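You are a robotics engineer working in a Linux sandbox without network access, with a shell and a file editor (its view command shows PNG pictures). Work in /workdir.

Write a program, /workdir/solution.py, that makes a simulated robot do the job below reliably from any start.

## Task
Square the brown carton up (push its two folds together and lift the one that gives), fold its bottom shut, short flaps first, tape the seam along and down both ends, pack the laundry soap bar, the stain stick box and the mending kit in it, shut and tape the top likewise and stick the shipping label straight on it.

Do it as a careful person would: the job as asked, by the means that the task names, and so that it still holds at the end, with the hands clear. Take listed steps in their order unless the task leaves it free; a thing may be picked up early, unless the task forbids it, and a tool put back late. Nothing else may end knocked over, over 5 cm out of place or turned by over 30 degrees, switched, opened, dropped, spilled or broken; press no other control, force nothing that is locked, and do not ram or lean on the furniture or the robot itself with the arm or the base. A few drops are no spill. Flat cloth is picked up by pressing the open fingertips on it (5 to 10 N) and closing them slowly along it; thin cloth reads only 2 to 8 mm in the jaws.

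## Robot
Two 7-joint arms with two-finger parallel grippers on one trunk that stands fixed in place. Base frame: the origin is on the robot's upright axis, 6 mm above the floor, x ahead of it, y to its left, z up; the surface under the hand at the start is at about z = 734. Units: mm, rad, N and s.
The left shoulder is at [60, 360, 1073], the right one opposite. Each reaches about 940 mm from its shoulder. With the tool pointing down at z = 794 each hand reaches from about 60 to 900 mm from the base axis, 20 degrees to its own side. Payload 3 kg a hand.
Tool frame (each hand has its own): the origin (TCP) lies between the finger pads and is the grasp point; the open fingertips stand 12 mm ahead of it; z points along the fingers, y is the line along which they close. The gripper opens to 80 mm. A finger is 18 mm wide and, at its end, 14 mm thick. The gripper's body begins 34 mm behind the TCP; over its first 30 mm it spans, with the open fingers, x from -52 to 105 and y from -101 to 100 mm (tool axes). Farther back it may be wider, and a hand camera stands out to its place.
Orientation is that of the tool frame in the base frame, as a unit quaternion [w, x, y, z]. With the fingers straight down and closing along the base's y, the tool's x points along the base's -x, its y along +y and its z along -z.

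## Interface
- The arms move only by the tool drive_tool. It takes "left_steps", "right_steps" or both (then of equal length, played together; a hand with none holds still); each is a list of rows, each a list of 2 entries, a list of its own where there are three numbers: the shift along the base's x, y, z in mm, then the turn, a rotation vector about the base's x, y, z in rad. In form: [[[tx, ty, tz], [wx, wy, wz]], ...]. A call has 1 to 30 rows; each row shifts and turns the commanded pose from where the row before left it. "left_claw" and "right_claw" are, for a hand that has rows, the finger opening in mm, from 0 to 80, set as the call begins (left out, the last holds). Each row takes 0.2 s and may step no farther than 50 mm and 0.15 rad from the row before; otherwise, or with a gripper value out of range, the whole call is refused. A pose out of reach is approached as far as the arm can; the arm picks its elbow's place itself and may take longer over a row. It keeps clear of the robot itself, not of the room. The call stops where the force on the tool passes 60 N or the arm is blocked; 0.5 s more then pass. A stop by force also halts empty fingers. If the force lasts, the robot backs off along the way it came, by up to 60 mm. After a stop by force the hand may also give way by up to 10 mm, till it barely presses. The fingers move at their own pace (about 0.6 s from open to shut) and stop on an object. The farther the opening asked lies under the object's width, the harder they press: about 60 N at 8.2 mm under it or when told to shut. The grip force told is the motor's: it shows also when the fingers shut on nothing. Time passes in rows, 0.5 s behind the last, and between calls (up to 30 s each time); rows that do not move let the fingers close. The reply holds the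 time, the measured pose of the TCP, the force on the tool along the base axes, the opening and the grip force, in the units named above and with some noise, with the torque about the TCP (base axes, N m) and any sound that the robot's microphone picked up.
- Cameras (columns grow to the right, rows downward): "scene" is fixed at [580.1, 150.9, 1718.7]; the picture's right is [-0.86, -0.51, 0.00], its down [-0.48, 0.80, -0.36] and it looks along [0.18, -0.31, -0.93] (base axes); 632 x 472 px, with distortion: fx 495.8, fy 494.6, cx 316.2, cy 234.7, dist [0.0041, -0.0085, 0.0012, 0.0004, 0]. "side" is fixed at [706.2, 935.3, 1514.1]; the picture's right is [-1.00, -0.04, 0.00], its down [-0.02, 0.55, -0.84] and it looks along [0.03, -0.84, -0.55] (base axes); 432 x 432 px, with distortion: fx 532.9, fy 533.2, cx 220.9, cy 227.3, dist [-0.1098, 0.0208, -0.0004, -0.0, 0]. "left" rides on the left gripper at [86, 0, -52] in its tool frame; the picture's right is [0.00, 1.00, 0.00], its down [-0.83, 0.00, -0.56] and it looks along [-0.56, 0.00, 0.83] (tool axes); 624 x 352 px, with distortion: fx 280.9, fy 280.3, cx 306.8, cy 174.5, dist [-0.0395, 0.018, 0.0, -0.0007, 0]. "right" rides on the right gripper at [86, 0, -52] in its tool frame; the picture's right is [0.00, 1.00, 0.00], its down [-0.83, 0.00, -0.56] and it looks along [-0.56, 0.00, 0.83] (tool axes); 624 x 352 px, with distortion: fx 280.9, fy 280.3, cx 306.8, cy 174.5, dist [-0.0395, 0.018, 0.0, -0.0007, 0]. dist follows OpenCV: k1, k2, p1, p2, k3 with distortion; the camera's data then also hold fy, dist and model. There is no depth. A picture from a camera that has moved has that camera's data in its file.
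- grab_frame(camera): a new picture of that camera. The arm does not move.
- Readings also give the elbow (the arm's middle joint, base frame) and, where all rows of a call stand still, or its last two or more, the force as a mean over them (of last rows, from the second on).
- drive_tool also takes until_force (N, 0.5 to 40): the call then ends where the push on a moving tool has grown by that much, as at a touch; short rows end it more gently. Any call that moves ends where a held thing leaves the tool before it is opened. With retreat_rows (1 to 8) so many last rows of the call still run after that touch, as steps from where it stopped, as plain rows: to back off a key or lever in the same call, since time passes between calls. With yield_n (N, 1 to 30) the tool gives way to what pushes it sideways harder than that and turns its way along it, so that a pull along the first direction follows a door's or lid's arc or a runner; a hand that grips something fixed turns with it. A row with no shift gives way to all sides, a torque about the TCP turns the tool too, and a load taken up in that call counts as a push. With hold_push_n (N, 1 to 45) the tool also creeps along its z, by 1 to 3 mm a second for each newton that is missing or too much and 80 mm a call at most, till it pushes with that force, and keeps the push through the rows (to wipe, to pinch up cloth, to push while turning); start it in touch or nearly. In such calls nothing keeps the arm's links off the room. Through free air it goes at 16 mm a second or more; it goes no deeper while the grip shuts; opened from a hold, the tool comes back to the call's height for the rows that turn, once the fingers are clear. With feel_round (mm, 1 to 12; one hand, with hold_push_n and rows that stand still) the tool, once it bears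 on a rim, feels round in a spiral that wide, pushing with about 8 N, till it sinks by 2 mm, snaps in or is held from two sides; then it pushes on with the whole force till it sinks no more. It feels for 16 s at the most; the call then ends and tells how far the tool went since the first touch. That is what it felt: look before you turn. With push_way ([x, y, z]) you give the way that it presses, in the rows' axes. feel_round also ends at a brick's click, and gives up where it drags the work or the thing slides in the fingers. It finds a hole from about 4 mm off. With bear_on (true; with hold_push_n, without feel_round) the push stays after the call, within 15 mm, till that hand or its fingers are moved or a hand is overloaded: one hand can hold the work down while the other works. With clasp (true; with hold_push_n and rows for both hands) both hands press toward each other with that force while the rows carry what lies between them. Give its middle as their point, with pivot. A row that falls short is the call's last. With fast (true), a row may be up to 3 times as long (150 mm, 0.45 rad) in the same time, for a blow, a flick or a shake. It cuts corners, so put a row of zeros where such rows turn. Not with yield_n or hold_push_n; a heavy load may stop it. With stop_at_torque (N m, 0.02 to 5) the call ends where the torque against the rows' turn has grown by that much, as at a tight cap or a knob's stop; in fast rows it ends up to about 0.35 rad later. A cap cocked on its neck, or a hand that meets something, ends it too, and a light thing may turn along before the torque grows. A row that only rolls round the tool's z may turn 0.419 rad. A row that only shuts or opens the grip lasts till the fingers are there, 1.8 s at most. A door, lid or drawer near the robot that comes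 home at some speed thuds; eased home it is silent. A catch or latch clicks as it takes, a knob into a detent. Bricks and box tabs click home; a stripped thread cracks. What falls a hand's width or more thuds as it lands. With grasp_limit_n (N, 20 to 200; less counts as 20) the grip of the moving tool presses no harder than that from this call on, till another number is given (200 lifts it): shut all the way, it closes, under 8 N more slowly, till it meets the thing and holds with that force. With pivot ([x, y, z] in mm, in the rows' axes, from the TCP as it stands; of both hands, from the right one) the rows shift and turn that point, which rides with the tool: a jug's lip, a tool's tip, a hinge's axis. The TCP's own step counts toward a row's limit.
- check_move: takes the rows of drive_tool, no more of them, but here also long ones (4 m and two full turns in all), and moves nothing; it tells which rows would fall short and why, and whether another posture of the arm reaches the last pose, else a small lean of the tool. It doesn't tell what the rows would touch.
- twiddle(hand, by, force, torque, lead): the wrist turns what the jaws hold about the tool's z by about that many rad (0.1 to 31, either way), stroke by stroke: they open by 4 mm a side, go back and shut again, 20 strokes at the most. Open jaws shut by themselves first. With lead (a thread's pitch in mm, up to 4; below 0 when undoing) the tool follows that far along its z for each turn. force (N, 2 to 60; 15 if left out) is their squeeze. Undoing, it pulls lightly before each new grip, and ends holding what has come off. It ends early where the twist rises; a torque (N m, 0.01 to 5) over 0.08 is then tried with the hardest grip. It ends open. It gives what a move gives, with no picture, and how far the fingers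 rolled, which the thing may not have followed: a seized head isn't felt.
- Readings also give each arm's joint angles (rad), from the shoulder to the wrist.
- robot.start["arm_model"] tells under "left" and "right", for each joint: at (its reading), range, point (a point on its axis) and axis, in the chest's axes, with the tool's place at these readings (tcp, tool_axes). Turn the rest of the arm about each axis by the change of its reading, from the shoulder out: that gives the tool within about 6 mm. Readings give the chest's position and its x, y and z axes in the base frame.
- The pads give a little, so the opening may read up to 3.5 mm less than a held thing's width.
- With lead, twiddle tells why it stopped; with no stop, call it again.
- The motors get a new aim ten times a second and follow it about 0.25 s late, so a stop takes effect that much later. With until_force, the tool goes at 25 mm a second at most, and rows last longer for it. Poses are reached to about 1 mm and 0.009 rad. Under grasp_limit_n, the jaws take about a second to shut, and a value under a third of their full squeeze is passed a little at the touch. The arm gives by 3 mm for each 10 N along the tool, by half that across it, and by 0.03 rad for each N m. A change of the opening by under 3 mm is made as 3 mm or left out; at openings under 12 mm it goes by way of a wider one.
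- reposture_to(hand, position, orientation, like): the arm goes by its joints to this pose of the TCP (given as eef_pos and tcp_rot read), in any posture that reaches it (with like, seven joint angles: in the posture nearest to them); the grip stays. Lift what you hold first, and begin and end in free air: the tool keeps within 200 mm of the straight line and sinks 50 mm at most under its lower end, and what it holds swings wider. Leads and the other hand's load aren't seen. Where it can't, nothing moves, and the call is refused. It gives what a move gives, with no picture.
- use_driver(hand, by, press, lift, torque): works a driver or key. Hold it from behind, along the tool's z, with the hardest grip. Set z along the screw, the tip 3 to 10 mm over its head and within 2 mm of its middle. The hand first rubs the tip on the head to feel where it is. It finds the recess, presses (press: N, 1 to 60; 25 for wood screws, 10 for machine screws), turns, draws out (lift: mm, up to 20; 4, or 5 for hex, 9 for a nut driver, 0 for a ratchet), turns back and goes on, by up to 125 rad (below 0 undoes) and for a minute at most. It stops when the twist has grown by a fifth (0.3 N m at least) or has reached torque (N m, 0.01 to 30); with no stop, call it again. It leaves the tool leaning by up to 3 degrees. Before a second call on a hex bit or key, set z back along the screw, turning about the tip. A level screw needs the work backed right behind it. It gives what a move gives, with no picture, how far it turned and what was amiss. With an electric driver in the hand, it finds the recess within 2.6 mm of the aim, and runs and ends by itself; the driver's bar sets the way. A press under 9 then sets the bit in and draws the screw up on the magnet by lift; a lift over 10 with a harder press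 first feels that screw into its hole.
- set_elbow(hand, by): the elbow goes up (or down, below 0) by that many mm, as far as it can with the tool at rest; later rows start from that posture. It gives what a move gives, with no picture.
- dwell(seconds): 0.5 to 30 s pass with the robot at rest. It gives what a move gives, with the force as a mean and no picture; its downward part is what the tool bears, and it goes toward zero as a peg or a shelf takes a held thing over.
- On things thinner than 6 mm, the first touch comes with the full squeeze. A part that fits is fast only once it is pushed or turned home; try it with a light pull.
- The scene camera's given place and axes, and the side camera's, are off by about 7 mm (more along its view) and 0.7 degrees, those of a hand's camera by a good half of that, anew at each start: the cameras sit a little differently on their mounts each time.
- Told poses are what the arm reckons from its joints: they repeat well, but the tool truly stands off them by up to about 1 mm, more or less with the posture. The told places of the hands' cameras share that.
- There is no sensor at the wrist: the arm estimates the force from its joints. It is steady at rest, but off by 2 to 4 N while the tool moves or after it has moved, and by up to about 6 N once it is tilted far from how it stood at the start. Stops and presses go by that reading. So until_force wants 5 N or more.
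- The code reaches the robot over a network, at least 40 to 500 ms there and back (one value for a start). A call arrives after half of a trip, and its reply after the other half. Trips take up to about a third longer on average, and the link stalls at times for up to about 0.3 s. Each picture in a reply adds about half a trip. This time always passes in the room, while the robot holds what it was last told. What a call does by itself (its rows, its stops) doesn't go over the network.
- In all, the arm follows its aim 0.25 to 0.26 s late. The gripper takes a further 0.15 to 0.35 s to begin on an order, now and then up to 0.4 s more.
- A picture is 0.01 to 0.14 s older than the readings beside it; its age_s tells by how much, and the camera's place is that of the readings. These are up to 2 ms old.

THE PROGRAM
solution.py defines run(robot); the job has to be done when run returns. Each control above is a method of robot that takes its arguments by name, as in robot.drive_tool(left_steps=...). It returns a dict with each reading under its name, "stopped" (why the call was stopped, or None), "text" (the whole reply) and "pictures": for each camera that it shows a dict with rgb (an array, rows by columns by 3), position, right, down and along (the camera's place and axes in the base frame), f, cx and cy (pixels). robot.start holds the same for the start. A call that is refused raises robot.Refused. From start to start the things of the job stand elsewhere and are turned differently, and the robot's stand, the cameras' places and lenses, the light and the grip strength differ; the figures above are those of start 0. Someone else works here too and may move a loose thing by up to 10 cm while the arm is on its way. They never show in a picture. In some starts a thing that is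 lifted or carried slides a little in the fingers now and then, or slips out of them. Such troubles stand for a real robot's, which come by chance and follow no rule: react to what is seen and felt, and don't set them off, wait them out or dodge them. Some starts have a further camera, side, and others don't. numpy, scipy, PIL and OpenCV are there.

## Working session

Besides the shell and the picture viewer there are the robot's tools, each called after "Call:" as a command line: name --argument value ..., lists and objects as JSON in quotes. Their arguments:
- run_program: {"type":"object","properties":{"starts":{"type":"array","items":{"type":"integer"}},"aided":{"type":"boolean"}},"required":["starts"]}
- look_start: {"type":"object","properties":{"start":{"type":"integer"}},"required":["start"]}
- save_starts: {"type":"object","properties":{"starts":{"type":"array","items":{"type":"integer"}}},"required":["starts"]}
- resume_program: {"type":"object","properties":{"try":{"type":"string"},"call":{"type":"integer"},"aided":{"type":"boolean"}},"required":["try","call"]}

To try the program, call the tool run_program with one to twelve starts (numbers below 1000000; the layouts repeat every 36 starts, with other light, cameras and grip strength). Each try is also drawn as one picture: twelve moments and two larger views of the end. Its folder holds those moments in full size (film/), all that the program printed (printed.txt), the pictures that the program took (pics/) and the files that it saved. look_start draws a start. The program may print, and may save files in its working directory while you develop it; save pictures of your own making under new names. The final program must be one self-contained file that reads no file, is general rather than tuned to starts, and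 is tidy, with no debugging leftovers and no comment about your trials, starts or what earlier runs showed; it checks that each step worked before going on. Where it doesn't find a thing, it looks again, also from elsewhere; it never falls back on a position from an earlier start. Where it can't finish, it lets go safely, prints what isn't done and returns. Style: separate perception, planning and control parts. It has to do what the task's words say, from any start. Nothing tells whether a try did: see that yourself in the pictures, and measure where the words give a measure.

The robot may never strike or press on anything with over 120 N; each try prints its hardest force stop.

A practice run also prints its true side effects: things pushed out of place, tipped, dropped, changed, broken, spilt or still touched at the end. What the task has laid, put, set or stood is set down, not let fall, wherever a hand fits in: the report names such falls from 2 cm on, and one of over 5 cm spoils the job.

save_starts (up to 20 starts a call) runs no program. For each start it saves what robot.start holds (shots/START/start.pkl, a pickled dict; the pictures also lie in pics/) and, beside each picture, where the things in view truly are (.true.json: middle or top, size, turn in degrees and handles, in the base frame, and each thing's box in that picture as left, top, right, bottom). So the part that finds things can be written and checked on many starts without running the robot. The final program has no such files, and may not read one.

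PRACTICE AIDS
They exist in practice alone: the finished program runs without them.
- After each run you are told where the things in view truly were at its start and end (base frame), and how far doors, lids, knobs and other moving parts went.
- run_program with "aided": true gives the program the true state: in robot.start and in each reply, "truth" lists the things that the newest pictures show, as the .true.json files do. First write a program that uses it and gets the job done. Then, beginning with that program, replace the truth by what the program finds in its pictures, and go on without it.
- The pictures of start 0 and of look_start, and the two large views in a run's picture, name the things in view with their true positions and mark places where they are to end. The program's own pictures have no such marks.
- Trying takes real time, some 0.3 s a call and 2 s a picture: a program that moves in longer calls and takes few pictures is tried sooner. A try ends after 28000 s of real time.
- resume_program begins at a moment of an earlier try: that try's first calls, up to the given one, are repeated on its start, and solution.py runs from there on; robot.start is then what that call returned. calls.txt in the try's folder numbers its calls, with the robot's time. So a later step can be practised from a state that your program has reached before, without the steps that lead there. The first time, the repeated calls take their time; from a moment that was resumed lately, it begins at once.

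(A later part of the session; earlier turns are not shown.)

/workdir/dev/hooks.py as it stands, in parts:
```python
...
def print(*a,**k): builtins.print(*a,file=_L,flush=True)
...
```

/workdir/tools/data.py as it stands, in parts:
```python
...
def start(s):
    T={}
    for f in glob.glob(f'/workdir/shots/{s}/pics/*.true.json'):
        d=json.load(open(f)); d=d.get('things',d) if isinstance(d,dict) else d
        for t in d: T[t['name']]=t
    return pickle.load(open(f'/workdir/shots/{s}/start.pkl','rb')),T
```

```bash
cd /workdir && sed -n 100,180p src/40_job.py; sed -n 38,46p runs/136_start2099/calls.txt; grep -a -n "open_out" runs/139_start2099/log.txt | sed 's/ q[-0-9.,]*//g' | cut -c1-220; cp solution.py /tmp/dev_sol.py; cat > solution.py <<'EOF'
import cv2
def run(robot):
    print(' | '.join(l for l in robot.start['text'].split('\n') if not l.startswith(('chest',)) and 'joint' not in l)[:1200])
    for c in ('scene',):
        r=robot.grab_frame(camera=c)
        cv2.imwrite(c+'_x.png',r['pictures'][c]['rgb'][:,:,::-1])
EOF
```

```text
    def look_over_flat_carton(self):
        views = [view for hand, y in zip(HANDS, (130, -270))
                 for view in self.eyes.look(self.carton(0, y, 0), {hand: (0, -25 * SIDE[hand])}, 66, 360)]
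        self.eyes.update(views, CARTON, GUN, *GOODS)

    # Squaring

    def square_up(self):
        for _ in range(5):
            plan = self.make_room()
            if self.reach_folds(plan.strokes[1:3]):
                self.open_out(*plan.option[1:])
                return self.set_creases(plan.option[1])
        raise Failure("the things round the carton do not stay put")

    def reach_folds(self, strokes):
        """Lowers the hands beside the folds; tells whether nothing was seen or felt to have come in their way."""
        arms, eyes = self.arms, self.eyes
        arms.travel(*strokes, above=110)
        if eyes.update([eyes.snap(hand) for hand in HANDS], CARTON, GUN, *GOODS):
            return False
        touched = arms.move({stroke.hand: [stroke.poses[0] + 8 * Z] for stroke in strokes}, step=5, until_force=12)
        if touched or eyes.sees_stray_good("left"):
            arms.shift(HANDS, 100 * Z, step=20)
            self.look_over_flat_carton()
            return False
        return True

    def open_out(self, x, slide):
        """Pushes the folds together and lifts the right one till the walls stand upright."""
        def folds(angles, off=0.):
            return both(self.carton, lambda hand, angle: raising(x, angle, slide, off)[hand], angles)

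        self.arms.move(folds([2], 16), step=4)
        self.arms.move(folds([2]), step=3)
        angles = np.linspace(4, 80, 30)
        for _ in range(3):
            with contextlib.suppress(Stopped):
                self.arms.move(folds(angles))
                return self.scene.set_carton(self.carton @ Pose(-Y * slide), Planner.TUBE)
            angles = angles[[pose.p[2] > self.arms.pose("right").p[2] - 6 for pose in folds(angles)["right"]]]
        raise Failure("the carton does not open")

    def set_creases(self, x):
        """Racks the opened tube past square, one way or the other, until it rests square."""
        arms, angle = self.arms, 80
        for hold, tolerance in ((60, 2), (90, 2.5), (120, 4), (120, 6)):
            arms.go("right", self.carton @ racking(x, angle), step=3, twist=.04)
            if angle < 90:
                self.rack_over(x, angle, hold)
            else:
                back = np.linspace(angle, 90 - (angle - 90) * (hold - 90) / 30, 5)
                arms.go("right", *[self.carton @ racking(x, a) for a in back], step=8)
                arms.shift(["right"], 24 * Z, step=3)
            arms.shift(["right"], 50 * Z, step=25)
            pose, angle = needed(fit_tube(self.eyes.round_carton(80), self.carton), "see the opened carton")
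            self.scene.set_carton(pose, Planner.TUBE)
            if abs(angle - 90) < tolerance:
                return
            left = Stroke("left", [pose @ backing(x, angle, 14)], 36)
            right = Stroke("right", [pose @ racking(x, angle, 3, 6)])
            arms.travel(*([left, right] if angle < 90 else [right]), above=50)
            if angle < 90:
                arms.go("left", *left.poses, pose @ backing(x, angle, 2), step=6)
            arms.go("right", *right.poses, step=10)
        raise Failure("the carton does not stay square")

    def rack_over(self, x, angle, hold):
        arms, tube, angles = self.arms, self.carton, np.linspace(angle, 100, 9)
        arms.move({"left": [tube @ backing(x, a) for a in angles], "right": [tube @ racking(x, a) for a in angles]},
                  step=8)
        arms.go("left", *[arms.aim["left"] + tube.R @ away for away in (vec(0, 55, 110), vec(0, 165, 170))], step=25)
        arms.go("right", *[tube @ racking(x, a) for a in range(105, 136, 5)], step=10)
        arms.wait(hold)
        arms.go("right", *[tube @ racking(x, a, 6, 0) for a in range(130, 79, -5)], step=10)

    # Turning the carton

    def tumble(self, plan, size):
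        """Clasps the carton between the hands, gives it a quarter turn and sets it down."""
38 83.5 s grab_frame
39 88.8 s drive_tool
40 89.2 s grab_frame
41 90.8 s drive_tool
42 92.8 s drive_tool
43 96.4 s drive_tool
44 101.0 s drive_tool
45 103.2 s drive_tool
46 105.9 s drive_tool
60:[40] 94s open_out<square_up  |l 520,37,758 F0,0,1 g36.0 |r 545,-357,773 F-1,0,1 g79.5
61:[41] 96s open_out<square_up  |l 523,31,758 F-2,21,6 g36.0 |r 544,-351,774 F0,-22,-1 g80.0/2.2
62:[42] 102s open_out<square_up  |l 528,-65,760 F1,2,-2 g36.0 |r 543,-313,938 F0,-2,2 g79.8
```

Call:
resume_program --try "136_start2099" --call 43

```text
start 2099: the program ran to its end; ended at 97 s after 1 calls; force stops 1, the hardest at 60 N; side effects: parcel right is still touched; parcel left is still touched; picture: runs/140_start2099/film.png
truly, at the start (base frame, mm): brown carton middle [604.0, -43.0, 746.0], turned -86.0 degrees; laundry soap bar middle [576.0, 127.0, 761.0], turned -13.0 degrees; brown carton inside top [559.0, -46.0, 833.0], turned -86.0 degrees; stain stick box middle [504.0, 231.0, 762.0], turned 4.0 degrees; mending kit middle [605.0, 246.0, 758.0], turned 79.0 degrees; shipping label middle [716.0, 220.0, 819.0], turned -86.0 degrees; brown carton back wall middle [616.0, -212.0, 756.0], turned to 178.0 degrees (shut 90.0, open 0.0); brown carton back bottom flap middle [522.0, -219.0, 756.0], turned to 0.0 degrees (shut 90.0, open 0.0); brown carton back top flap middle [709.0, -206.0, 756.0], turned to 0.0 degrees (shut 90.0, open 0.0); brown carton left wall middle [601.0, -8.0, 753.0], turned to 2.0 degrees (shut 90.0, open 0.0); brown carton front bottom flap middle [510.0, -50.0, 746.0], turned to 0.0 degrees (shut 90.0, open 0.0); brown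 carton front top flap middle [697.0, -36.0, 746.0], turned to 0.0 degrees (shut 90.0, open 0.0); brown carton left bottom flap middle [512.0, -14.0, 753.0], turned to 0.0 degrees (shut 90.0, open 0.0); brown carton left top flap middle [691.0, -2.0, 753.0], turned to 0.0 degrees (shut 90.0, open 0.0); label feeder middle [742.0, 222.0, 782.0], turned -86.0 degrees; blue tape gun middle [658.0, -476.0, 773.0], turned 14.0 degrees
truly, at the end (base frame, mm): brown carton middle [531.0, -145.0, 749.0], turned -86.0 degrees; laundry soap bar middle [576.0, 127.0, 761.0], turned -13.0 degrees; brown carton inside top [487.0, -147.0, 835.0], turned -86.0 degrees; stain stick box middle [504.0, 231.0, 762.0], turned 4.0 degrees; mending kit middle [605.0, 246.0, 758.0], turned 79.0 degrees; shipping label middle [716.0, 220.0, 819.0], turned -86.0 degrees; brown carton back wall middle [542.0, -290.0, 840.0], turned to 150.2 degrees (shut 90.0, open 0.0); brown carton left wall middle [528.0, -97.0, 793.0], turned to 29.8 degrees (shut 90.0, open 0.0); brown carton right bottom flap middle [456.0, -345.0, 795.0], turned to -0.0 degrees (shut 90.0, open 0.0); brown carton left top flap middle [617.0, -90.0, 794.0], turned to 0.0 degrees (shut 90.0, open 0.0); brown carton back bottom flap middle [449.0, -297.0, 840.0], turned to 0.0 degrees (shut 90.0, open 0.0); brown carton left bottom flap middle [438.0, -104.0, 793.0], turned to 0.0 degrees (shut 90.0, open 0.0); brown carton back top flap middle [636.0, -283.0, 840.0], turned to 0.0 degrees (shut 90.0, open 0.0); brown carton front top flap middle [625.0, -138.0, 749.0], turned to 0.0 degrees (shut 90.0, open 0.0); brown carton front bottom flap middle [438.0, -152.0, 749.0], turned to 0.1 degrees (shut 90.0, open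 0.0); blue tape gun middle [658.0, -476.0, 773.0], turned 14.0 degrees
truly, parts that move: brown carton back wall turns from 90 (shut) to 0 (open) degrees: 178 at the start, 150.2 to 178 on the way, 150.2 at the end; brown carton back bottom flap turns from 90 (shut) to 0 (open) degrees: 0 at the start, 0 to 0 on the way, 0 at the end; brown carton back top flap turns from 90 (shut) to 0 (open) degrees: 0 at the start, 0 to 0 on the way, 0 at the end; brown carton left wall turns from 90 (shut) to 0 (open) degrees: 2 at the start, 2 to 29.8 on the way, 29.8 at the end; brown carton front bottom flap turns from 90 (shut) to 0 (open) degrees: 0 at the start, 0 to 0.1 on the way, 0.1 at the end; brown carton front top flap turns from 90 (shut) to 0 (open) degrees: 0 at the start, 0 to 0 on the way, 0 at the end; brown carton left bottom flap turns from 90 (shut) to 0 (open) degrees: 0 at the start, 0 to 0 on the way, 0 at the end; brown carton left top flap turns from 90 (shut) to 0 (open) degrees: 0 at the start, 0 to 0 on the way, 0 at the end
time: 96.4 | left_eef_pos: [522.2, -14.8, 757.2] | left_tcp_rot: [0.044, 0.678, 0.732, -0.042] | left_force: [-3.4, 3.2, 2.2] | left_moment: [0.01, -0.18, 0.05] | left_finger_gap: 36.0 | left_grasp_force: 0.0 | left_elbow: [284.0, 228.1, 1271.0] | right_eef_pos: [546.9, -375.4, 860.6] | right_tcp_rot: [-0.001, -0.034, 0.991, 0.128] | right_force: [-1.0, -3.0, 0.5] | right_moment: [-0.02, -0.03, 0.15] | right_finger_gap: 80.0 | right_grasp_force: 1.8 | right_elbow: [211.0, -342.2, 1362.1] | stops so far: 1, the hardest at 60 N | stopped in row 14 (left hand): the force on the tool passed its limit at 60 N (the readings are from after the stop); the commanded pose is now the measured one
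```

```bash
cd /workdir && ./build final && cp -r src bak/src_141 && awk 'length>120' src/*.py | wc -l && python -m pyflakes solution.py 2>&1 | head; wc -l solution.py; grep -n "open(\|imwrite\|pickle\|DEV" solution.py | head
```

```text
0
python3.13: No module named pyflakes
2854 solution.py
1036:    def in_the_open(self, point):
```

Call:
run_program --starts '[2111,2112,2113,2114,2115,2116,2117,2118,2119,2120,2121,2122]'

```text
start 2111: the program ran to its end; ended at 1390 s after 534 calls; force stops 0; side effects: none; picture: runs/141_start2111/film.png
truly, at the start (base frame, mm): brown carton middle [722.0, -29.0, 749.0], turned -89.0 degrees; laundry soap bar middle [685.0, 180.0, 764.0], turned 99.0 degrees; brown carton inside top [677.0, -30.0, 836.0], turned -89.0 degrees; stain stick box middle [727.0, 282.0, 765.0], turned 25.0 degrees; mending kit middle [770.0, 171.0, 761.0], turned -107.0 degrees; shipping label middle [902.0, 271.0, 822.0], turned -90.0 degrees; brown carton back bottom flap middle [631.0, -201.0, 759.0], turned to 0.0 degrees (shut 90.0, open 0.0); brown carton front bottom flap middle [628.0, -31.0, 749.0], turned to 0.0 degrees (shut 90.0, open 0.0); brown carton left bottom flap middle [631.0, 4.0, 756.0], turned to 0.0 degrees (shut 90.0, open 0.0); brown carton back wall middle [725.0, -199.0, 759.0], turned to 178.0 degrees (shut 90.0, open 0.0); brown carton left wall middle [721.0, 6.0, 756.0], turned to 2.0 degrees (shut 90.0, open 0.0); brown carton back top flap middle [819.0, -198.0, 759.0], turned to 0.0 degrees (shut 90.0, open 0.0); brown carton front top flap middle [816.0, -28.0, 749.0], turned to 0.0 degrees (shut 90.0, open 0.0); brown carton left top flap middle [811.0, 7.0, 756.0], turned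 to 0.0 degrees (shut 90.0, open 0.0)
truly, at the end (base frame, mm): brown carton middle [742.0, -28.0, 800.0], turned -15.0 degrees; laundry soap bar middle [737.0, -135.0, 770.0], turned -107.0 degrees; brown carton inside top [719.0, -112.0, 755.0], turned -15.0 degrees; stain stick box middle [689.0, -134.0, 771.0], turned 74.0 degrees; mending kit middle [716.0, -148.0, 802.0], turned -103.0 degrees; shipping label middle [731.0, -70.0, 852.0], turned -104.0 degrees
truly, parts that move: brown carton back bottom flap turns from 90 (shut) to 0 (open) degrees: 0 at the start, -0.2 to 90.3 on the way, 90 at the end; brown carton front bottom flap turns from 90 (shut) to 0 (open) degrees: 0 at the start, 0 to 90.3 on the way, 90 at the end; brown carton left bottom flap turns from 90 (shut) to 0 (open) degrees: 0 at the start, 0 to 150.1 on the way, 89.7 at the end; brown carton back wall turns from 90 (shut) to 0 (open) degrees: 178 at the start, 45 to 178 on the way, 92.2 at the end; brown carton left wall turns from 90 (shut) to 0 (open) degrees: 2 at the start, 2 to 135 on the way, 87.8 at the end; brown carton back top flap turns from 90 (shut) to 0 (open) degrees: 0 at the start, -0.7 to 90.3 on the way, 90.2 at the end; brown carton front top flap turns from 90 (shut) to 0 (open) degrees: 0 at the start, 0 to 90.3 on the way, 90.2 at the end; brown carton left top flap turns from 90 (shut) to 0 (open) degrees: 0 at the start, 0 to 152.1 on the way, 91.3 at the end

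start 2112: the program ran to its end; ended at 1291 s after 569 calls; force stops 0; side effects: none; picture: runs/141_start2112/film.png
truly, at the start (base frame, mm): brown carton middle [571.0, -205.0, 744.0], turned -93.0 degrees; laundry soap bar middle [557.0, -5.0, 759.0], turned -17.0 degrees; brown carton inside top [527.0, -202.0, 831.0], turned -93.0 degrees; stain stick box middle [544.0, 100.0, 760.0], turned 17.0 degrees; mending kit middle [665.0, 39.0, 756.0], turned -92.0 degrees; shipping label middle [750.0, 14.0, 817.0], turned -87.0 degrees; brown carton back wall middle [561.0, -374.0, 754.0], turned to 178.0 degrees (shut 90.0, open 0.0); brown carton back top flap middle [655.0, -380.0, 754.0], turned to 0.0 degrees (shut 90.0, open 0.0); brown carton right wall middle [559.0, -410.0, 747.0], turned to 2.0 degrees (shut 90.0, open 0.0); brown carton right top flap middle [649.0, -415.0, 747.0], turned to -0.0 degrees (shut 90.0, open 0.0); brown carton back bottom flap middle [468.0, -369.0, 754.0], turned to 0.0 degrees (shut 90.0, open 0.0); brown carton front top flap middle [665.0, -210.0, 744.0], turned to 0.0 degrees (shut 90.0, open 0.0); brown carton left wall middle [573.0, -170.0, 751.0], turned to 2.0 degrees (shut 90.0, open 0.0); brown carton right bottom flap middle [469.0, -404.0, 747.0], turned to -0.0 degrees (shut 90.0, open 0.0); brown carton left top flap middle [663.0, -175.0, 751.0], turned to 0.0 degrees (shut 90.0, open 0.0); brown carton front bottom flap middle [477.0, -199.0, 744.0], turned to 0.0 degrees (shut 90.0, open 0.0)
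truly, at the end (base frame, mm): brown carton middle [726.0, -79.0, 795.0], turned -11.0 degrees; laundry soap bar middle [687.0, -171.0, 765.0], turned -100.0 degrees; brown carton inside top [710.0, -164.0, 750.0], turned -11.0 degrees; stain stick box middle [730.0, -194.0, 766.0], turned 80.0 degrees; mending kit middle [700.0, -196.0, 797.0], turned 80.0 degrees; shipping label middle [718.0, -120.0, 847.0], turned -100.0 degrees
truly, parts that move: brown carton back wall turns from 90 (shut) to 0 (open) degrees: 178 at the start, 45 to 178 on the way, 91.7 at the end; brown carton back top flap turns from 90 (shut) to 0 (open) degrees: 0 at the start, 0 to 90.3 on the way, 90.2 at the end; brown carton right wall turns from 90 (shut) to 0 (open) degrees: 2 at the start, 2 to 135 on the way, 88.3 at the end; brown carton right top flap turns from 90 (shut) to 0 (open) degrees: -0 at the start, -0 to 150 on the way, 89.9 at the end; brown carton back bottom flap turns from 90 (shut) to 0 (open) degrees: 0 at the start, -0.1 to 90.3 on the way, 90 at the end; brown carton front top flap turns from 90 (shut) to 0 (open) degrees: 0 at the start, -0.1 to 90.3 on the way, 90.2 at the end; brown carton left wall turns from 90 (shut) to 0 (open) degrees: 2 at the start, 2 to 135 on the way, 88.3 at the end; brown carton right bottom flap turns from 90 (shut) to 0 (open) degrees: -0 at the start, -0 to 150.9 on the way, 89.7 at the end

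start 2113: the program ran to its end; ended at 2163 s after 1056 calls; force stops 0; side effects: none; picture: runs/141_start2113/film.png
truly, at the start (base frame, mm): brown carton middle [630.0, 7.0, 740.0], turned -85.0 degrees; laundry soap bar middle [494.0, 198.0, 756.0], turned 176.0 degrees; brown carton inside top [586.0, 3.0, 827.0], turned -85.0 degrees; stain stick box middle [582.0, 286.0, 757.0], turned 175.0 degrees; mending kit middle [612.0, 192.0, 753.0], turned -120.0 degrees; shipping label middle [766.0, 282.0, 814.0], turned -67.0 degrees; brown carton front bottom flap middle [537.0, -2.0, 740.0], turned to 0.0 degrees (shut 90.0, open 0.0); brown carton left bottom flap middle [538.0, 34.0, 747.0], turned to 0.0 degrees (shut 90.0, open 0.0); brown carton back bottom flap middle [553.0, -171.0, 750.0], turned to 0.0 degrees (shut 90.0, open 0.0); brown carton left wall middle [627.0, 42.0, 747.0], turned to 2.0 degrees (shut 90.0, open 0.0); brown carton back wall middle [646.0, -162.0, 750.0], turned to 178.0 degrees (shut 90.0, open 0.0); label feeder middle [790.0, 292.0, 776.0], turned -67.0 degrees
truly, at the end (base frame, mm): brown carton middle [630.0, 131.0, 791.0], turned 0.0 degrees; laundry soap bar middle [611.0, 55.0, 761.0], turned -90.0 degrees; brown carton inside top [630.0, 45.0, 746.0], turned 0.0 degrees; stain stick box middle [658.0, 73.0, 762.0], turned -90.0 degrees; mending kit middle [629.0, 80.0, 794.0], turned 92.0 degrees; shipping label middle [629.0, 89.0, 843.0], turned -89.0 degrees
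truly, parts that move: brown carton front bottom flap turns from 90 (shut) to 0 (open) degrees: 0 at the start, -0.1 to 90.3 on the way, 90 at the end; brown carton left bottom flap turns from 90 (shut) to 0 (open) degrees: 0 at the start, 0 to 152.2 on the way, 89.7 at the end; brown carton back bottom flap turns from 90 (shut) to 0 (open) degrees: 0 at the start, 0 to 90.3 on the way, 90 at the end; brown carton left wall turns from 90 (shut) to 0 (open) degrees: 2 at the start, 2 to 135 on the way, 87.8 at the end; brown carton back wall turns from 90 (shut) to 0 (open) degrees: 178 at the start, 45 to 178 on the way, 92.2 at the end; brown carton left top flap turns from 90 (shut) to 0 (open) degrees: 0 at the start, 0 to 154.9 on the way, 92.9 at the end; brown carton right bottom flap turns from 90 (shut) to 0 (open) degrees: -0 at the start, -0.1 to 150.9 on the way, 89.7 at the end; brown carton right wall turns from 90 (shut) to 0 (open) degrees: 2 at the start, 2 to 95 on the way, 87.8 at the end

start 2114: the program ran to its end; ended at 1293 s after 534 calls; force stops 0; side effects: none; picture: runs/141_start2114/film.png
truly, at the start (base frame, mm): brown carton middle [672.0, -69.0, 745.0], turned -99.0 degrees; laundry soap bar middle [589.0, 137.0, 760.0], turned -122.0 degrees; brown carton inside top [628.0, -63.0, 832.0], turned -99.0 degrees; stain stick box middle [619.0, 234.0, 761.0], turned -3.0 degrees; mending kit middle [777.0, 165.0, 757.0], turned -111.0 degrees; shipping label middle [870.0, 145.0, 818.0], turned -96.0 degrees; brown carton back bottom flap middle [553.0, -223.0, 755.0], turned to 0.0 degrees (shut 90.0, open 0.0); brown carton back wall middle [646.0, -237.0, 755.0], turned to 178.0 degrees (shut 90.0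, open 0.0); brown carton back top flap middle [738.0, -252.0, 755.0], turned to 0.0 degrees (shut 90.0, open 0.0); brown carton front bottom flap middle [579.0, -55.0, 745.0], turned to 0.0 degrees (shut 90.0, open 0.0); brown carton left bottom flap middle [588.0, -21.0, 752.0], turned to 0.0 degrees (shut 90.0, open 0.0); label feeder middle [896.0, 143.0, 781.0], turned -96.0 degrees; brown carton left wall middle [677.0, -35.0, 752.0], turned to 2.0 degrees (shut 90.0, open 0.0); brown carton front top flap middle [764.0, -84.0, 745.0], turned to 0.0 degrees (shut 90.0, open 0.0); blue tape gun middle [727.0, -460.0, 772.0], turned 2.0 degrees; brown carton left top flap middle [766.0, -49.0, 752.0], turned to 0.0 degrees (shut 90.0, open 0.0)
truly, at the end (base frame, mm): brown carton middle [714.0, 25.0, 796.0], turned -11.0 degrees; laundry soap bar middle [722.0, -76.0, 766.0], turned -99.0 degrees; brown carton inside top [698.0, -61.0, 751.0], turned -11.0 degrees; stain stick box middle [671.0, -85.0, 767.0], turned -99.0 degrees; mending kit middle [701.0, -97.0, 798.0], turned -99.0 degrees; shipping label middle [706.0, -16.0, 848.0], turned -100.0 degrees
truly, parts that move: brown carton back bottom flap turns from 90 (shut) to 0 (open) degrees: 0 at the start, 0 to 90.3 on the way, 90 at the end; brown carton back wall turns from 90 (shut) to 0 (open) degrees: 178 at the start, 45 to 178 on the way, 92 at the end; brown carton back top flap turns from 90 (shut) to 0 (open) degrees: 0 at the start, -0.2 to 90.4 on the way, 90.2 at the end; brown carton front bottom flap turns from 90 (shut) to 0 (open) degrees: 0 at the start, -0.1 to 90.3 on the way, 90 at the end; brown carton left bottom flap turns from 90 (shut) to 0 (open) degrees: 0 at the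 start, 0 to 151.3 on the way, 89.7 at the end; brown carton left wall turns from 90 (shut) to 0 (open) degrees: 2 at the start, 2 to 135 on the way, 88 at the end; brown carton front top flap turns from 90 (shut) to 0 (open) degrees: 0 at the start, -0.5 to 90.3 on the way, 90.2 at the end; brown carton left top flap turns from 90 (shut) to 0 (open) degrees: 0 at the start, 0 to 145.9 on the way, 89.9 at the end

start 2115: the program ran to its end; ended at 1514 s after 693 calls; force stops 0; side effects: none; picture: runs/141_start2115/film.png
truly, at the start (base frame, mm): brown carton middle [697.0, -184.0, 743.0], turned -102.0 degrees; laundry soap bar middle [598.0, 45.0, 758.0], turned -77.0 degrees; brown carton inside top [654.0, -174.0, 830.0], turned -102.0 degrees; stain stick box middle [773.0, -9.0, 759.0], turned 173.0 degrees; mending kit middle [715.0, 87.0, 755.0], turned -87.0 degrees; shipping label middle [846.0, 103.0, 817.0], turned -77.0 degrees; brown carton back bottom flap middle [569.0, -329.0, 753.0], turned to 0.0 degrees (shut 90.0, open 0.0); brown carton right bottom flap middle [565.0, -365.0, 746.0], turned to -0.0 degrees (shut 90.0, open 0.0); brown carton back wall middle [661.0, -350.0, 753.0], turned to 178.0 degrees (shut 90.0, open 0.0); brown carton back top flap middle [752.0, -370.0, 753.0], turned to 0.0 degrees (shut 90.0, open 0.0); brown carton front bottom flap middle [606.0, -164.0, 743.0], turned to 0.0 degrees (shut 90.0, open 0.0); brown carton left bottom flap middle [617.0, -130.0, 750.0], turned to 0.0 degrees (shut 90.0, open 0.0); brown carton left wall middle [705.0, -150.0, 750.0], turned to 2.0 degrees (shut 90.0, open 0.0); brown carton front top flap middle [789.0, -204.0, 743.0], turned to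 0.0 degrees (shut 90.0, open 0.0); brown carton left top flap middle [793.0, -169.0, 750.0], turned to 0.0 degrees (shut 90.0, open 0.0)
truly, at the end (base frame, mm): brown carton middle [714.0, -23.0, 794.0], turned -15.0 degrees; laundry soap bar middle [711.0, -125.0, 764.0], turned 76.0 degrees; brown carton inside top [691.0, -106.0, 749.0], turned -15.0 degrees; stain stick box middle [662.0, -128.0, 765.0], turned -104.0 degrees; mending kit middle [680.0, -140.0, 797.0], turned 76.0 degrees; shipping label middle [704.0, -62.0, 846.0], turned -104.0 degrees
truly, parts that move: brown carton back bottom flap turns from 90 (shut) to 0 (open) degrees: 0 at the start, 0 to 90.3 on the way, 90 at the end; brown carton right bottom flap turns from 90 (shut) to 0 (open) degrees: -0 at the start, -0 to 151.8 on the way, 89.7 at the end; brown carton back wall turns from 90 (shut) to 0 (open) degrees: 178 at the start, 45 to 178 on the way, 92.1 at the end; brown carton back top flap turns from 90 (shut) to 0 (open) degrees: 0 at the start, -1.4 to 90.3 on the way, 90.2 at the end; brown carton front bottom flap turns from 90 (shut) to 0 (open) degrees: 0 at the start, -0.1 to 90.3 on the way, 90 at the end; brown carton left bottom flap turns from 90 (shut) to 0 (open) degrees: 0 at the start, 0 to 150.3 on the way, 89.7 at the end; brown carton left wall turns from 90 (shut) to 0 (open) degrees: 2 at the start, 2 to 135 on the way, 87.9 at the end; brown carton front top flap turns from 90 (shut) to 0 (open) degrees: 0 at the start, 0 to 90.3 on the way, 90.2 at the end

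start 2116: the program ran to its end; ended at 1210 s after 512 calls; force stops 0; side effects: none; picture: runs/141_start2116/film.png
truly, at the start (base frame, mm): brown carton middle [724.0, -103.0, 747.0], turned -95.0 degrees; laundry soap bar middle [517.0, 73.0, 762.0], turned 4.0 degrees; brown carton inside top [679.0, -99.0, 834.0], turned -95.0 degrees; stain stick box middle [634.0, 93.0, 763.0], turned -5.0 degrees; mending kit middle [662.0, 188.0, 759.0], turned 94.0 degrees; shipping label middle [800.0, 126.0, 821.0], turned -101.0 degrees; brown carton back bottom flap middle [615.0, -263.0, 757.0], turned to 0.0 degrees (shut 90.0, open 0.0); brown carton right bottom flap middle [616.0, -299.0, 750.0], turned to -0.0 degrees (shut 90.0, open 0.0); brown carton front bottom flap middle [630.0, -94.0, 747.0], turned to 0.0 degrees (shut 90.0, open 0.0); brown carton left bottom flap middle [637.0, -60.0, 754.0], turned to 0.0 degrees (shut 90.0, open 0.0); brown carton back wall middle [708.0, -272.0, 757.0], turned to 178.0 degrees (shut 90.0, open 0.0); brown carton right wall middle [705.0, -307.0, 750.0], turned to 2.0 degrees (shut 90.0, open 0.0); brown carton left wall middle [727.0, -68.0, 754.0], turned to 2.0 degrees (shut 90.0, open 0.0); brown carton back top flap middle [802.0, -281.0, 757.0], turned to 0.0 degrees (shut 90.0, open 0.0); brown carton right top flap middle [795.0, -315.0, 750.0], turned to -0.0 degrees (shut 90.0, open 0.0); brown carton front top flap middle [817.0, -111.0, 747.0], turned to 0.0 degrees (shut 90.0, open 0.0)
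truly, at the end (base frame, mm): brown carton middle [706.0, 20.0, 798.0], turned -11.0 degrees; laundry soap bar middle [715.0, -83.0, 769.0], turned 78.0 degrees; brown carton inside top [690.0, -65.0, 753.0], turned -11.0 degrees; stain stick box middle [664.0, -91.0, 769.0], turned -99.0 degrees; mending kit middle [694.0, -104.0, 800.0], turned 81.0 degrees; shipping label middle [701.0, -21.0, 850.0], turned -100.0 degrees
truly, parts that move: brown carton back bottom flap turns from 90 (shut) to 0 (open) degrees: 0 at the start, -0.2 to 90.3 on the way, 90 at the end; brown carton right bottom flap turns from 90 (shut) to 0 (open) degrees: -0 at the start, -0 to 151.9 on the way, 89.7 at the end; brown carton front bottom flap turns from 90 (shut) to 0 (open) degrees: 0 at the start, -0.1 to 90.3 on the way, 90 at the end; brown carton left bottom flap turns from 90 (shut) to 0 (open) degrees: 0 at the start, 0 to 150.9 on the way, 89.7 at the end; brown carton back wall turns from 90 (shut) to 0 (open) degrees: 178 at the start, 45 to 178 on the way, 92.2 at the end; brown carton right wall turns from 90 (shut) to 0 (open) degrees: 2 at the start, 2 to 135 on the way, 87.8 at the end; brown carton left wall turns from 90 (shut) to 0 (open) degrees: 2 at the start, 2 to 135 on the way, 87.8 at the end; brown carton back top flap turns from 90 (shut) to 0 (open) degrees: 0 at the start, -0.6 to 90.4 on the way, 90.2 at the end

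start 2117: the program ran to its end; ended at 1325 s after 554 calls; force stops 0; side effects: none; picture: runs/141_start2117/film.png
truly, at the start (base frame, mm): brown carton middle [700.0, -163.0, 735.0], turned -97.0 degrees; laundry soap bar middle [525.0, 24.0, 750.0], turned 167.0 degrees; brown carton inside top [655.0, -158.0, 822.0], turned -97.0 degrees; stain stick box middle [600.0, 136.0, 751.0], turned 51.0 degrees; mending kit middle [702.0, 60.0, 747.0], turned -116.0 degrees; shipping label middle [837.0, 80.0, 808.0], turned -71.0 degrees; brown carton back bottom flap middle [585.0, -320.0, 745.0], turned to 0.0 degrees (shut 90.0, open 0.0); brown carton right bottom flap middle [585.0, -356.0, 738.0], turned to -0.0 degrees (shut 90.0, open 0.0); brown carton front bottom flap middle [607.0, -152.0, 735.0], turned to 0.0 degrees (shut 90.0, open 0.0); brown carton left bottom flap middle [615.0, -117.0, 742.0], turned to 0.0 degrees (shut 90.0, open 0.0); brown carton back wall middle [679.0, -332.0, 745.0], turned to 178.0 degrees (shut 90.0, open 0.0); brown carton left wall middle [704.0, -129.0, 742.0], turned to 2.0 degrees (shut 90.0, open 0.0); label feeder middle [861.0, 88.0, 771.0], turned -71.0 degrees; brown carton back top flap middle [772.0, -344.0, 745.0], turned to 0.0 degrees (shut 90.0, open 0.0)
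truly, at the end (base frame, mm): brown carton middle [724.0, -70.0, 786.0], turned -15.0 degrees; laundry soap bar middle [678.0, -161.0, 756.0], turned 76.0 degrees; brown carton inside top [702.0, -154.0, 741.0], turned -15.0 degrees; stain stick box middle [725.0, -189.0, 757.0], turned 78.0 degrees; mending kit middle [690.0, -188.0, 788.0], turned 77.0 degrees; shipping label middle [713.0, -110.0, 838.0], turned -104.0 degrees
truly, parts that move: brown carton back bottom flap turns from 90 (shut) to 0 (open) degrees: 0 at the start, -0.8 to 90.3 on the way, 90 at the end; brown carton right bottom flap turns from 90 (shut) to 0 (open) degrees: -0 at the start, -0 to 151.1 on the way, 89.7 at the end; brown carton front bottom flap turns from 90 (shut) to 0 (open) degrees: 0 at the start, -0.9 to 90.4 on the way, 90 at the end; brown carton left bottom flap turns from 90 (shut) to 0 (open) degrees: 0 at the start, 0 to 152.8 on the way, 89.7 at the end; brown carton back wall turns from 90 (shut) to 0 (open) degrees: 178 at the start, 45 to 178 on the way, 91.8 at the end; brown carton left wall turns from 90 (shut) to 0 (open) degrees: 2 at the start, 2 to 135 on the way, 88.2 at the end; brown carton back top flap turns from 90 (shut) to 0 (open) degrees: 0 at the start, -0.5 to 90.3 on the way, 90.2 at the end; brown carton left top flap turns from 90 (shut) to 0 (open) degrees: 0 at the start, -0.3 to 153.1 on the way, 91.8 at the end

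start 2118: the program ran to its end; ended at 1656 s after 724 calls; force stops 0; side effects: none; picture: runs/141_start2118/film.png
truly, at the start (base frame, mm): brown carton middle [711.0, -152.0, 733.0], turned -92.0 degrees; laundry soap bar middle [844.0, 23.0, 748.0], turned -6.0 degrees; brown carton inside top [667.0, -151.0, 820.0], turned -92.0 degrees; stain stick box middle [646.0, 148.0, 749.0], turned -60.0 degrees; mending kit middle [747.0, 41.0, 745.0], turned -99.0 degrees; shipping label middle [923.0, 127.0, 806.0], turned -78.0 degrees; brown carton front bottom flap middle [618.0, -149.0, 733.0], turned to 0.0 degrees (shut 90.0, open 0.0); brown carton back bottom flap middle [613.0, -319.0, 743.0], turned to 0.0 degrees (shut 90.0, open 0.0); brown carton left bottom flap middle [622.0, -114.0, 740.0], turned to 0.0 degrees (shut 90.0, open 0.0); brown carton right bottom flap middle [616.0, -354.0, 736.0], turned to -0.0 degrees (shut 90.0, open 0.0); brown carton left wall middle [712.0, -117.0, 740.0], turned to 2.0 degrees (shut 90.0, open 0.0); brown carton back wall middle [707.0, -322.0, 743.0], turned to 178.0 degrees (shut 90.0, open 0.0); brown carton left top flap middle [802.0, -119.0, 740.0], turned to 0.0 degrees (shut 90.0, open 0.0); brown carton front top flap middle [805.0, -154.0, 733.0], turned to 0.0 degrees (shut 90.0, open 0.0); brown carton back top flap middle [800.0, -324.0, 743.0], turned to 0.0 degrees (shut 90.0, open 0.0)
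truly, at the end (base frame, mm): brown carton middle [688.0, -156.0, 783.0], turned 170.0 degrees; laundry soap bar middle [675.0, -81.0, 754.0], turned 80.0 degrees; brown carton inside top [703.0, -71.0, 739.0], turned 170.0 degrees; stain stick box middle [720.0, -102.0, 755.0], turned -103.0 degrees; mending kit middle [689.0, -104.0, 786.0], turned 81.0 degrees; shipping label middle [707.0, -26.0, 836.0], turned -99.0 degrees
truly, parts that move: brown carton front bottom flap turns from 90 (shut) to 0 (open) degrees: 0 at the start, -0.3 to 90.3 on the way, 90 at the end; brown carton back bottom flap turns from 90 (shut) to 0 (open) degrees: 0 at the start, -0.5 to 90.4 on the way, 90 at the end; brown carton left bottom flap turns from 90 (shut) to 0 (open) degrees: 0 at the start, 0 to 152 on the way, 89.7 at the end; brown carton right bottom flap turns from 90 (shut) to 0 (open) degrees: -0 at the start, -0 to 152.7 on the way, 89.8 at the end; brown carton left wall turns from 90 (shut) to 0 (open) degrees: 2 at the start, 2 to 135 on the way, 88 at the end; brown carton back wall turns from 90 (shut) to 0 (open) degrees: 178 at the start, 45 to 178 on the way, 92 at the end; brown carton left top flap turns from 90 (shut) to 0 (open) degrees: 0 at the start, 0 to 148.9 on the way, 89.9 at the end; brown carton front top flap turns from 90 (shut) to 0 (open) degrees: 0 at the start, 0 to 90.3 on the way, 90.2 at the end

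start 2119: the program ran to its end; ended at 1458 s after 688 calls; force stops 0; side effects: none; picture: runs/141_start2119/film.png
truly, at the start (base frame, mm): brown carton middle [528.0, -252.0, 745.0], turned -76.0 degrees; laundry soap bar middle [588.0, -69.0, 761.0], turned -5.0 degrees; brown carton inside top [485.0, -263.0, 832.0], turned -76.0 degrees; stain stick box middle [530.0, 29.0, 762.0], turned -50.0 degrees; mending kit middle [633.0, 20.0, 758.0], turned -83.0 degrees; shipping label middle [723.0, -15.0, 819.0], turned -98.0 degrees; brown carton back bottom flap middle [480.0, -440.0, 755.0], turned to 0.0 degrees (shut 90.0, open 0.0); brown carton back wall middle [571.0, -416.0, 755.0], turned to 178.0 degrees (shut 90.0, open 0.0); brown carton right bottom flap middle [492.0, -473.0, 748.0], turned to -0.0 degrees (shut 90.0, open 0.0); brown carton right wall middle [579.0, -451.0, 748.0], turned to 2.0 degrees (shut 90.0, open 0.0); brown carton back top flap middle [662.0, -393.0, 755.0], turned to 0.0 degrees (shut 90.0, open 0.0); brown carton right top flap middle [666.0, -428.0, 748.0], turned to -0.0 degrees (shut 90.0, open 0.0); brown carton front bottom flap middle [438.0, -275.0, 745.0], turned to 0.0 degrees (shut 90.0, open 0.0); label feeder middle [749.0, -19.0, 781.0], turned -98.0 degrees; brown carton left bottom flap middle [433.0, -240.0, 752.0], turned to 0.0 degrees (shut 90.0, open 0.0); brown carton left wall middle [520.0, -218.0, 752.0], turned to 2.0 degrees (shut 90.0, open 0.0)
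truly, at the end (base frame, mm): brown carton middle [518.0, -105.0, 796.0], turned 20.0 degrees; laundry soap bar middle [564.0, -159.0, 767.0], turned -71.0 degrees; brown carton inside top [547.0, -187.0, 751.0], turned 20.0 degrees; stain stick box middle [515.0, -167.0, 767.0], turned -69.0 degrees; mending kit middle [543.0, -149.0, 799.0], turned 111.0 degrees; shipping label middle [532.0, -144.0, 849.0], turned -69.0 degrees; blue tape gun middle [562.0, -684.0, 773.0], turned -7.0 degrees
truly, parts that move: brown carton back bottom flap turns from 90 (shut) to 0 (open) degrees: 0 at the start, -0.2 to 90.4 on the way, 90 at the end; brown carton back wall turns from 90 (shut) to 0 (open) degrees: 178 at the start, 45 to 178 on the way, 91.2 at the end; brown carton right bottom flap turns from 90 (shut) to 0 (open) degrees: -0 at the start, -0 to 152.6 on the way, 89.7 at the end; brown carton right wall turns from 90 (shut) to 0 (open) degrees: 2 at the start, 2 to 135 on the way, 88.8 at the end; brown carton back top flap turns from 90 (shut) to 0 (open) degrees: 0 at the start, -0.1 to 90.4 on the way, 90.3 at the end; brown carton right top flap turns from 90 (shut) to 0 (open) degrees: -0 at the start, -0.6 to 154 on the way, 92.3 at the end; brown carton front bottom flap turns from 90 (shut) to 0 (open) degrees: 0 at the start, 0 to 90.4 on the way, 90 at the end; brown carton left bottom flap turns from 90 (shut) to 0 (open) degrees: 0 at the start, 0 to 150.2 on the way, 89.7 at the end

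start 2120: the program ran to its end; ended at 1321 s after 624 calls; force stops 0; side effects: none; picture: runs/141_start2120/film.png
truly, at the start (base frame, mm): brown carton middle [676.0, -125.0, 743.0], turned -88.0 degrees; laundry soap bar middle [586.0, 95.0, 758.0], turned 59.0 degrees; brown carton inside top [632.0, -127.0, 830.0], turned -88.0 degrees; stain stick box middle [613.0, 233.0, 759.0], turned 38.0 degrees; mending kit middle [719.0, 127.0, 755.0], turned -109.0 degrees; shipping label middle [872.0, 177.0, 816.0], turned -120.0 degrees; brown carton back bottom flap middle [589.0, -298.0, 753.0], turned to 0.0 degrees (shut 90.0, open 0.0); brown carton front bottom flap middle [582.0, -128.0, 743.0], turned to 0.0 degrees (shut 90.0, open 0.0); brown carton right bottom flap middle [594.0, -333.0, 746.0], turned to -0.0 degrees (shut 90.0, open 0.0); brown carton left bottom flap middle [585.0, -93.0, 750.0], turned to 0.0 degrees (shut 90.0, open 0.0); brown carton back wall middle [683.0, -295.0, 753.0], turned to 178.0 degrees (shut 90.0, open 0.0); brown carton right wall middle [684.0, -330.0, 746.0], turned to 2.0 degrees (shut 90.0, open 0.0); brown carton left wall middle [675.0, -90.0, 750.0], turned to 2.0 degrees (shut 90.0, open 0.0); label feeder middle [895.0, 163.0, 779.0], turned -120.0 degrees; brown carton back top flap middle [776.0, -291.0, 753.0], turned to 0.0 degrees (shut 90.0, open 0.0); brown carton left top flap middle [765.0, -86.0, 750.0], turned to 0.0 degrees (shut 90.0, open 0.0)
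truly, at the end (base frame, mm): brown carton middle [681.0, -134.0, 794.0], turned 170.0 degrees; laundry soap bar middle [669.0, -51.0, 764.0], turned 81.0 degrees; brown carton inside top [696.0, -49.0, 749.0], turned 170.0 degrees; stain stick box middle [712.0, -79.0, 765.0], turned 81.0 degrees; mending kit middle [683.0, -77.0, 796.0], turned 82.0 degrees; shipping label middle [699.0, -7.0, 846.0], turned -99.0 degrees
truly, parts that move: brown carton back bottom flap turns from 90 (shut) to 0 (open) degrees: 0 at the start, -0.2 to 90.3 on the way, 90 at the end; brown carton front bottom flap turns from 90 (shut) to 0 (open) degrees: 0 at the start, 0 to 90.3 on the way, 90 at the end; brown carton right bottom flap turns from 90 (shut) to 0 (open) degrees: -0 at the start, -0 to 149.6 on the way, 89.7 at the end; brown carton left bottom flap turns from 90 (shut) to 0 (open) degrees: 0 at the start, 0 to 149.8 on the way, 89.7 at the end; brown carton back wall turns from 90 (shut) to 0 (open) degrees: 178 at the start, 45 to 178 on the way, 92.2 at the end; brown carton right wall turns from 90 (shut) to 0 (open) degrees: 2 at the start, 2 to 135 on the way, 87.8 at the end; brown carton left wall turns from 90 (shut) to 0 (open) degrees: 2 at the start, 2 to 135 on the way, 87.8 at the end; brown carton back top flap turns from 90 (shut) to 0 (open) degrees: 0 at the start, -0.4 to 90.3 on the way, 90.2 at the end

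start 2121: the program ran to its end; ended at 1249 s after 568 calls; force stops 0; side effects: none; picture: runs/141_start2121/film.png
truly, at the start (base frame, mm): brown carton middle [562.0, -158.0, 740.0], turned -85.0 degrees; laundry soap bar middle [545.0, 27.0, 756.0], turned 19.0 degrees; brown carton inside top [518.0, -162.0, 827.0], turned -85.0 degrees; stain stick box middle [531.0, 114.0, 757.0], turned 163.0 degrees; mending kit middle [725.0, 34.0, 753.0], turned -87.0 degrees; shipping label middle [842.0, 82.0, 814.0], turned -95.0 degrees; brown carton back wall middle [578.0, -327.0, 750.0], turned to 178.0 degrees (shut 90.0, open 0.0); brown carton back bottom flap middle [485.0, -336.0, 750.0], turned to 0.0 degrees (shut 90.0, open 0.0); brown carton back top flap middle [672.0, -318.0, 750.0], turned to 0.0 degrees (shut 90.0, open 0.0); brown carton left wall middle [559.0, -123.0, 747.0], turned to 2.0 degrees (shut 90.0, open 0.0); brown carton front bottom flap middle [469.0, -167.0, 740.0], turned to 0.0 degrees (shut 90.0, open 0.0); brown carton left bottom flap middle [469.0, -131.0, 747.0], turned to 0.0 degrees (shut 90.0, open 0.0); brown carton front top flap middle [655.0, -149.0, 740.0], turned to 0.0 degrees (shut 90.0, open 0.0); brown carton left top flap middle [648.0, -114.0, 747.0], turned to 0.0 degrees (shut 90.0, open 0.0); blue tape gun middle [652.0, -605.0, 768.0], turned 6.0 degrees
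truly, at the end (base frame, mm): brown carton middle [704.0, 12.0, 791.0], turned -11.0 degrees; laundry soap bar middle [667.0, -82.0, 761.0], turned 80.0 degrees; brown carton inside top [688.0, -74.0, 746.0], turned -11.0 degrees; stain stick box middle [713.0, -107.0, 762.0], turned -99.0 degrees; mending kit middle [679.0, -108.0, 794.0], turned 80.0 degrees; shipping label middle [696.0, -28.0, 844.0], turned -100.0 degrees; blue tape gun middle [652.0, -607.0, 768.0], turned 6.0 degrees
truly, parts that move: brown carton back wall turns from 90 (shut) to 0 (open) degrees: 178 at the start, 45 to 178 on the way, 92.2 at the end; brown carton back bottom flap turns from 90 (shut) to 0 (open) degrees: 0 at the start, -0.6 to 90.3 on the way, 90 at the end; brown carton back top flap turns from 90 (shut) to 0 (open) degrees: 0 at the start, -0.8 to 90.3 on the way, 90.2 at the end; brown carton left wall turns from 90 (shut) to 0 (open) degrees: 2 at the start, 2 to 135 on the way, 87.8 at the end; brown carton front bottom flap turns from 90 (shut) to 0 (open) degrees: 0 at the start, -0.5 to 90.3 on the way, 90 at the end; brown carton left bottom flap turns from 90 (shut) to 0 (open) degrees: 0 at the start, 0 to 151.3 on the way, 89.7 at the end; brown carton front top flap turns from 90 (shut) to 0 (open) degrees: 0 at the start, 0 to 90.3 on the way, 90.2 at the end; brown carton left top flap turns from 90 (shut) to 0 (open) degrees: 0 at the start, -0.2 to 153.3 on the way, 91.8 at the end

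start 2122: the program ran to its end; ended at 1374 s after 600 calls; force stops 0; side effects: none; picture: runs/141_start2122/film.png
truly, at the start (base frame, mm): brown carton middle [663.0, -71.0, 735.0], turned -74.0 degrees; laundry soap bar middle [528.0, 94.0, 751.0], turned 172.0 degrees; brown carton inside top [620.0, -83.0, 822.0], turned -74.0 degrees; stain stick box middle [508.0, 173.0, 752.0], turned 2.0 degrees; mending kit middle [644.0, 178.0, 748.0], turned -53.0 degrees; shipping label middle [748.0, 177.0, 809.0], turned -82.0 degrees; brown carton back bottom flap middle [619.0, -260.0, 745.0], turned to 0.0 degrees (shut 90.0, open 0.0); brown carton front bottom flap middle [573.0, -96.0, 735.0], turned to 0.0 degrees (shut 90.0, open 0.0); brown carton left bottom flap middle [567.0, -61.0, 742.0], turned to 0.0 degrees (shut 90.0, open 0.0); brown carton right bottom flap middle [632.0, -292.0, 738.0], turned to -0.0 degrees (shut 90.0, open 0.0); brown carton back wall middle [709.0, -234.0, 745.0], turned to 178.0 degrees (shut 90.0, open 0.0); brown carton left wall middle [654.0, -37.0, 742.0], turned to 2.0 degrees (shut 90.0, open 0.0); brown carton right wall middle [719.0, -268.0, 738.0], turned to 2.0 degrees (shut 90.0, open 0.0); label feeder middle [773.0, 181.0, 771.0], turned -82.0 degrees; brown carton back top flap middle [800.0, -209.0, 745.0], turned to 0.0 degrees (shut 90.0, open 0.0); brown carton front top flap middle [754.0, -45.0, 735.0], turned to 0.0 degrees (shut 90.0, open 0.0)
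truly, at the end (base frame, mm): brown carton middle [704.0, 20.0, 786.0], turned -10.0 degrees; laundry soap bar middle [668.0, -73.0, 757.0], turned 81.0 degrees; brown carton inside top [689.0, -66.0, 742.0], turned -10.0 degrees; stain stick box middle [714.0, -97.0, 757.0], turned -98.0 degrees; mending kit middle [681.0, -100.0, 789.0], turned 82.0 degrees; shipping label middle [698.0, -22.0, 839.0], turned -98.0 degrees
truly, parts that move: brown carton back bottom flap turns from 90 (shut) to 0 (open) degrees: 0 at the start, 0 to 90.3 on the way, 90 at the end; brown carton front bottom flap turns from 90 (shut) to 0 (open) degrees: 0 at the start, -0.1 to 90.3 on the way, 90 at the end; brown carton left bottom flap turns from 90 (shut) to 0 (open) degrees: 0 at the start, 0 to 152.1 on the way, 89.7 at the end; brown carton right bottom flap turns from 90 (shut) to 0 (open) degrees: -0 at the start, -0 to 150.7 on the way, 89.7 at the end; brown carton back wall turns from 90 (shut) to 0 (open) degrees: 178 at the start, 45 to 178 on the way, 92.2 at the end; brown carton left wall turns from 90 (shut) to 0 (open) degrees: 2 at the start, 2 to 135 on the way, 87.8 at the end; brown carton right wall turns from 90 (shut) to 0 (open) degrees: 2 at the start, 2 to 135 on the way, 87.8 at the end; brown carton back top flap turns from 90 (shut) to 0 (open) degrees: 0 at the start, -0.5 to 90.3 on the way, 90.2 at the end
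```

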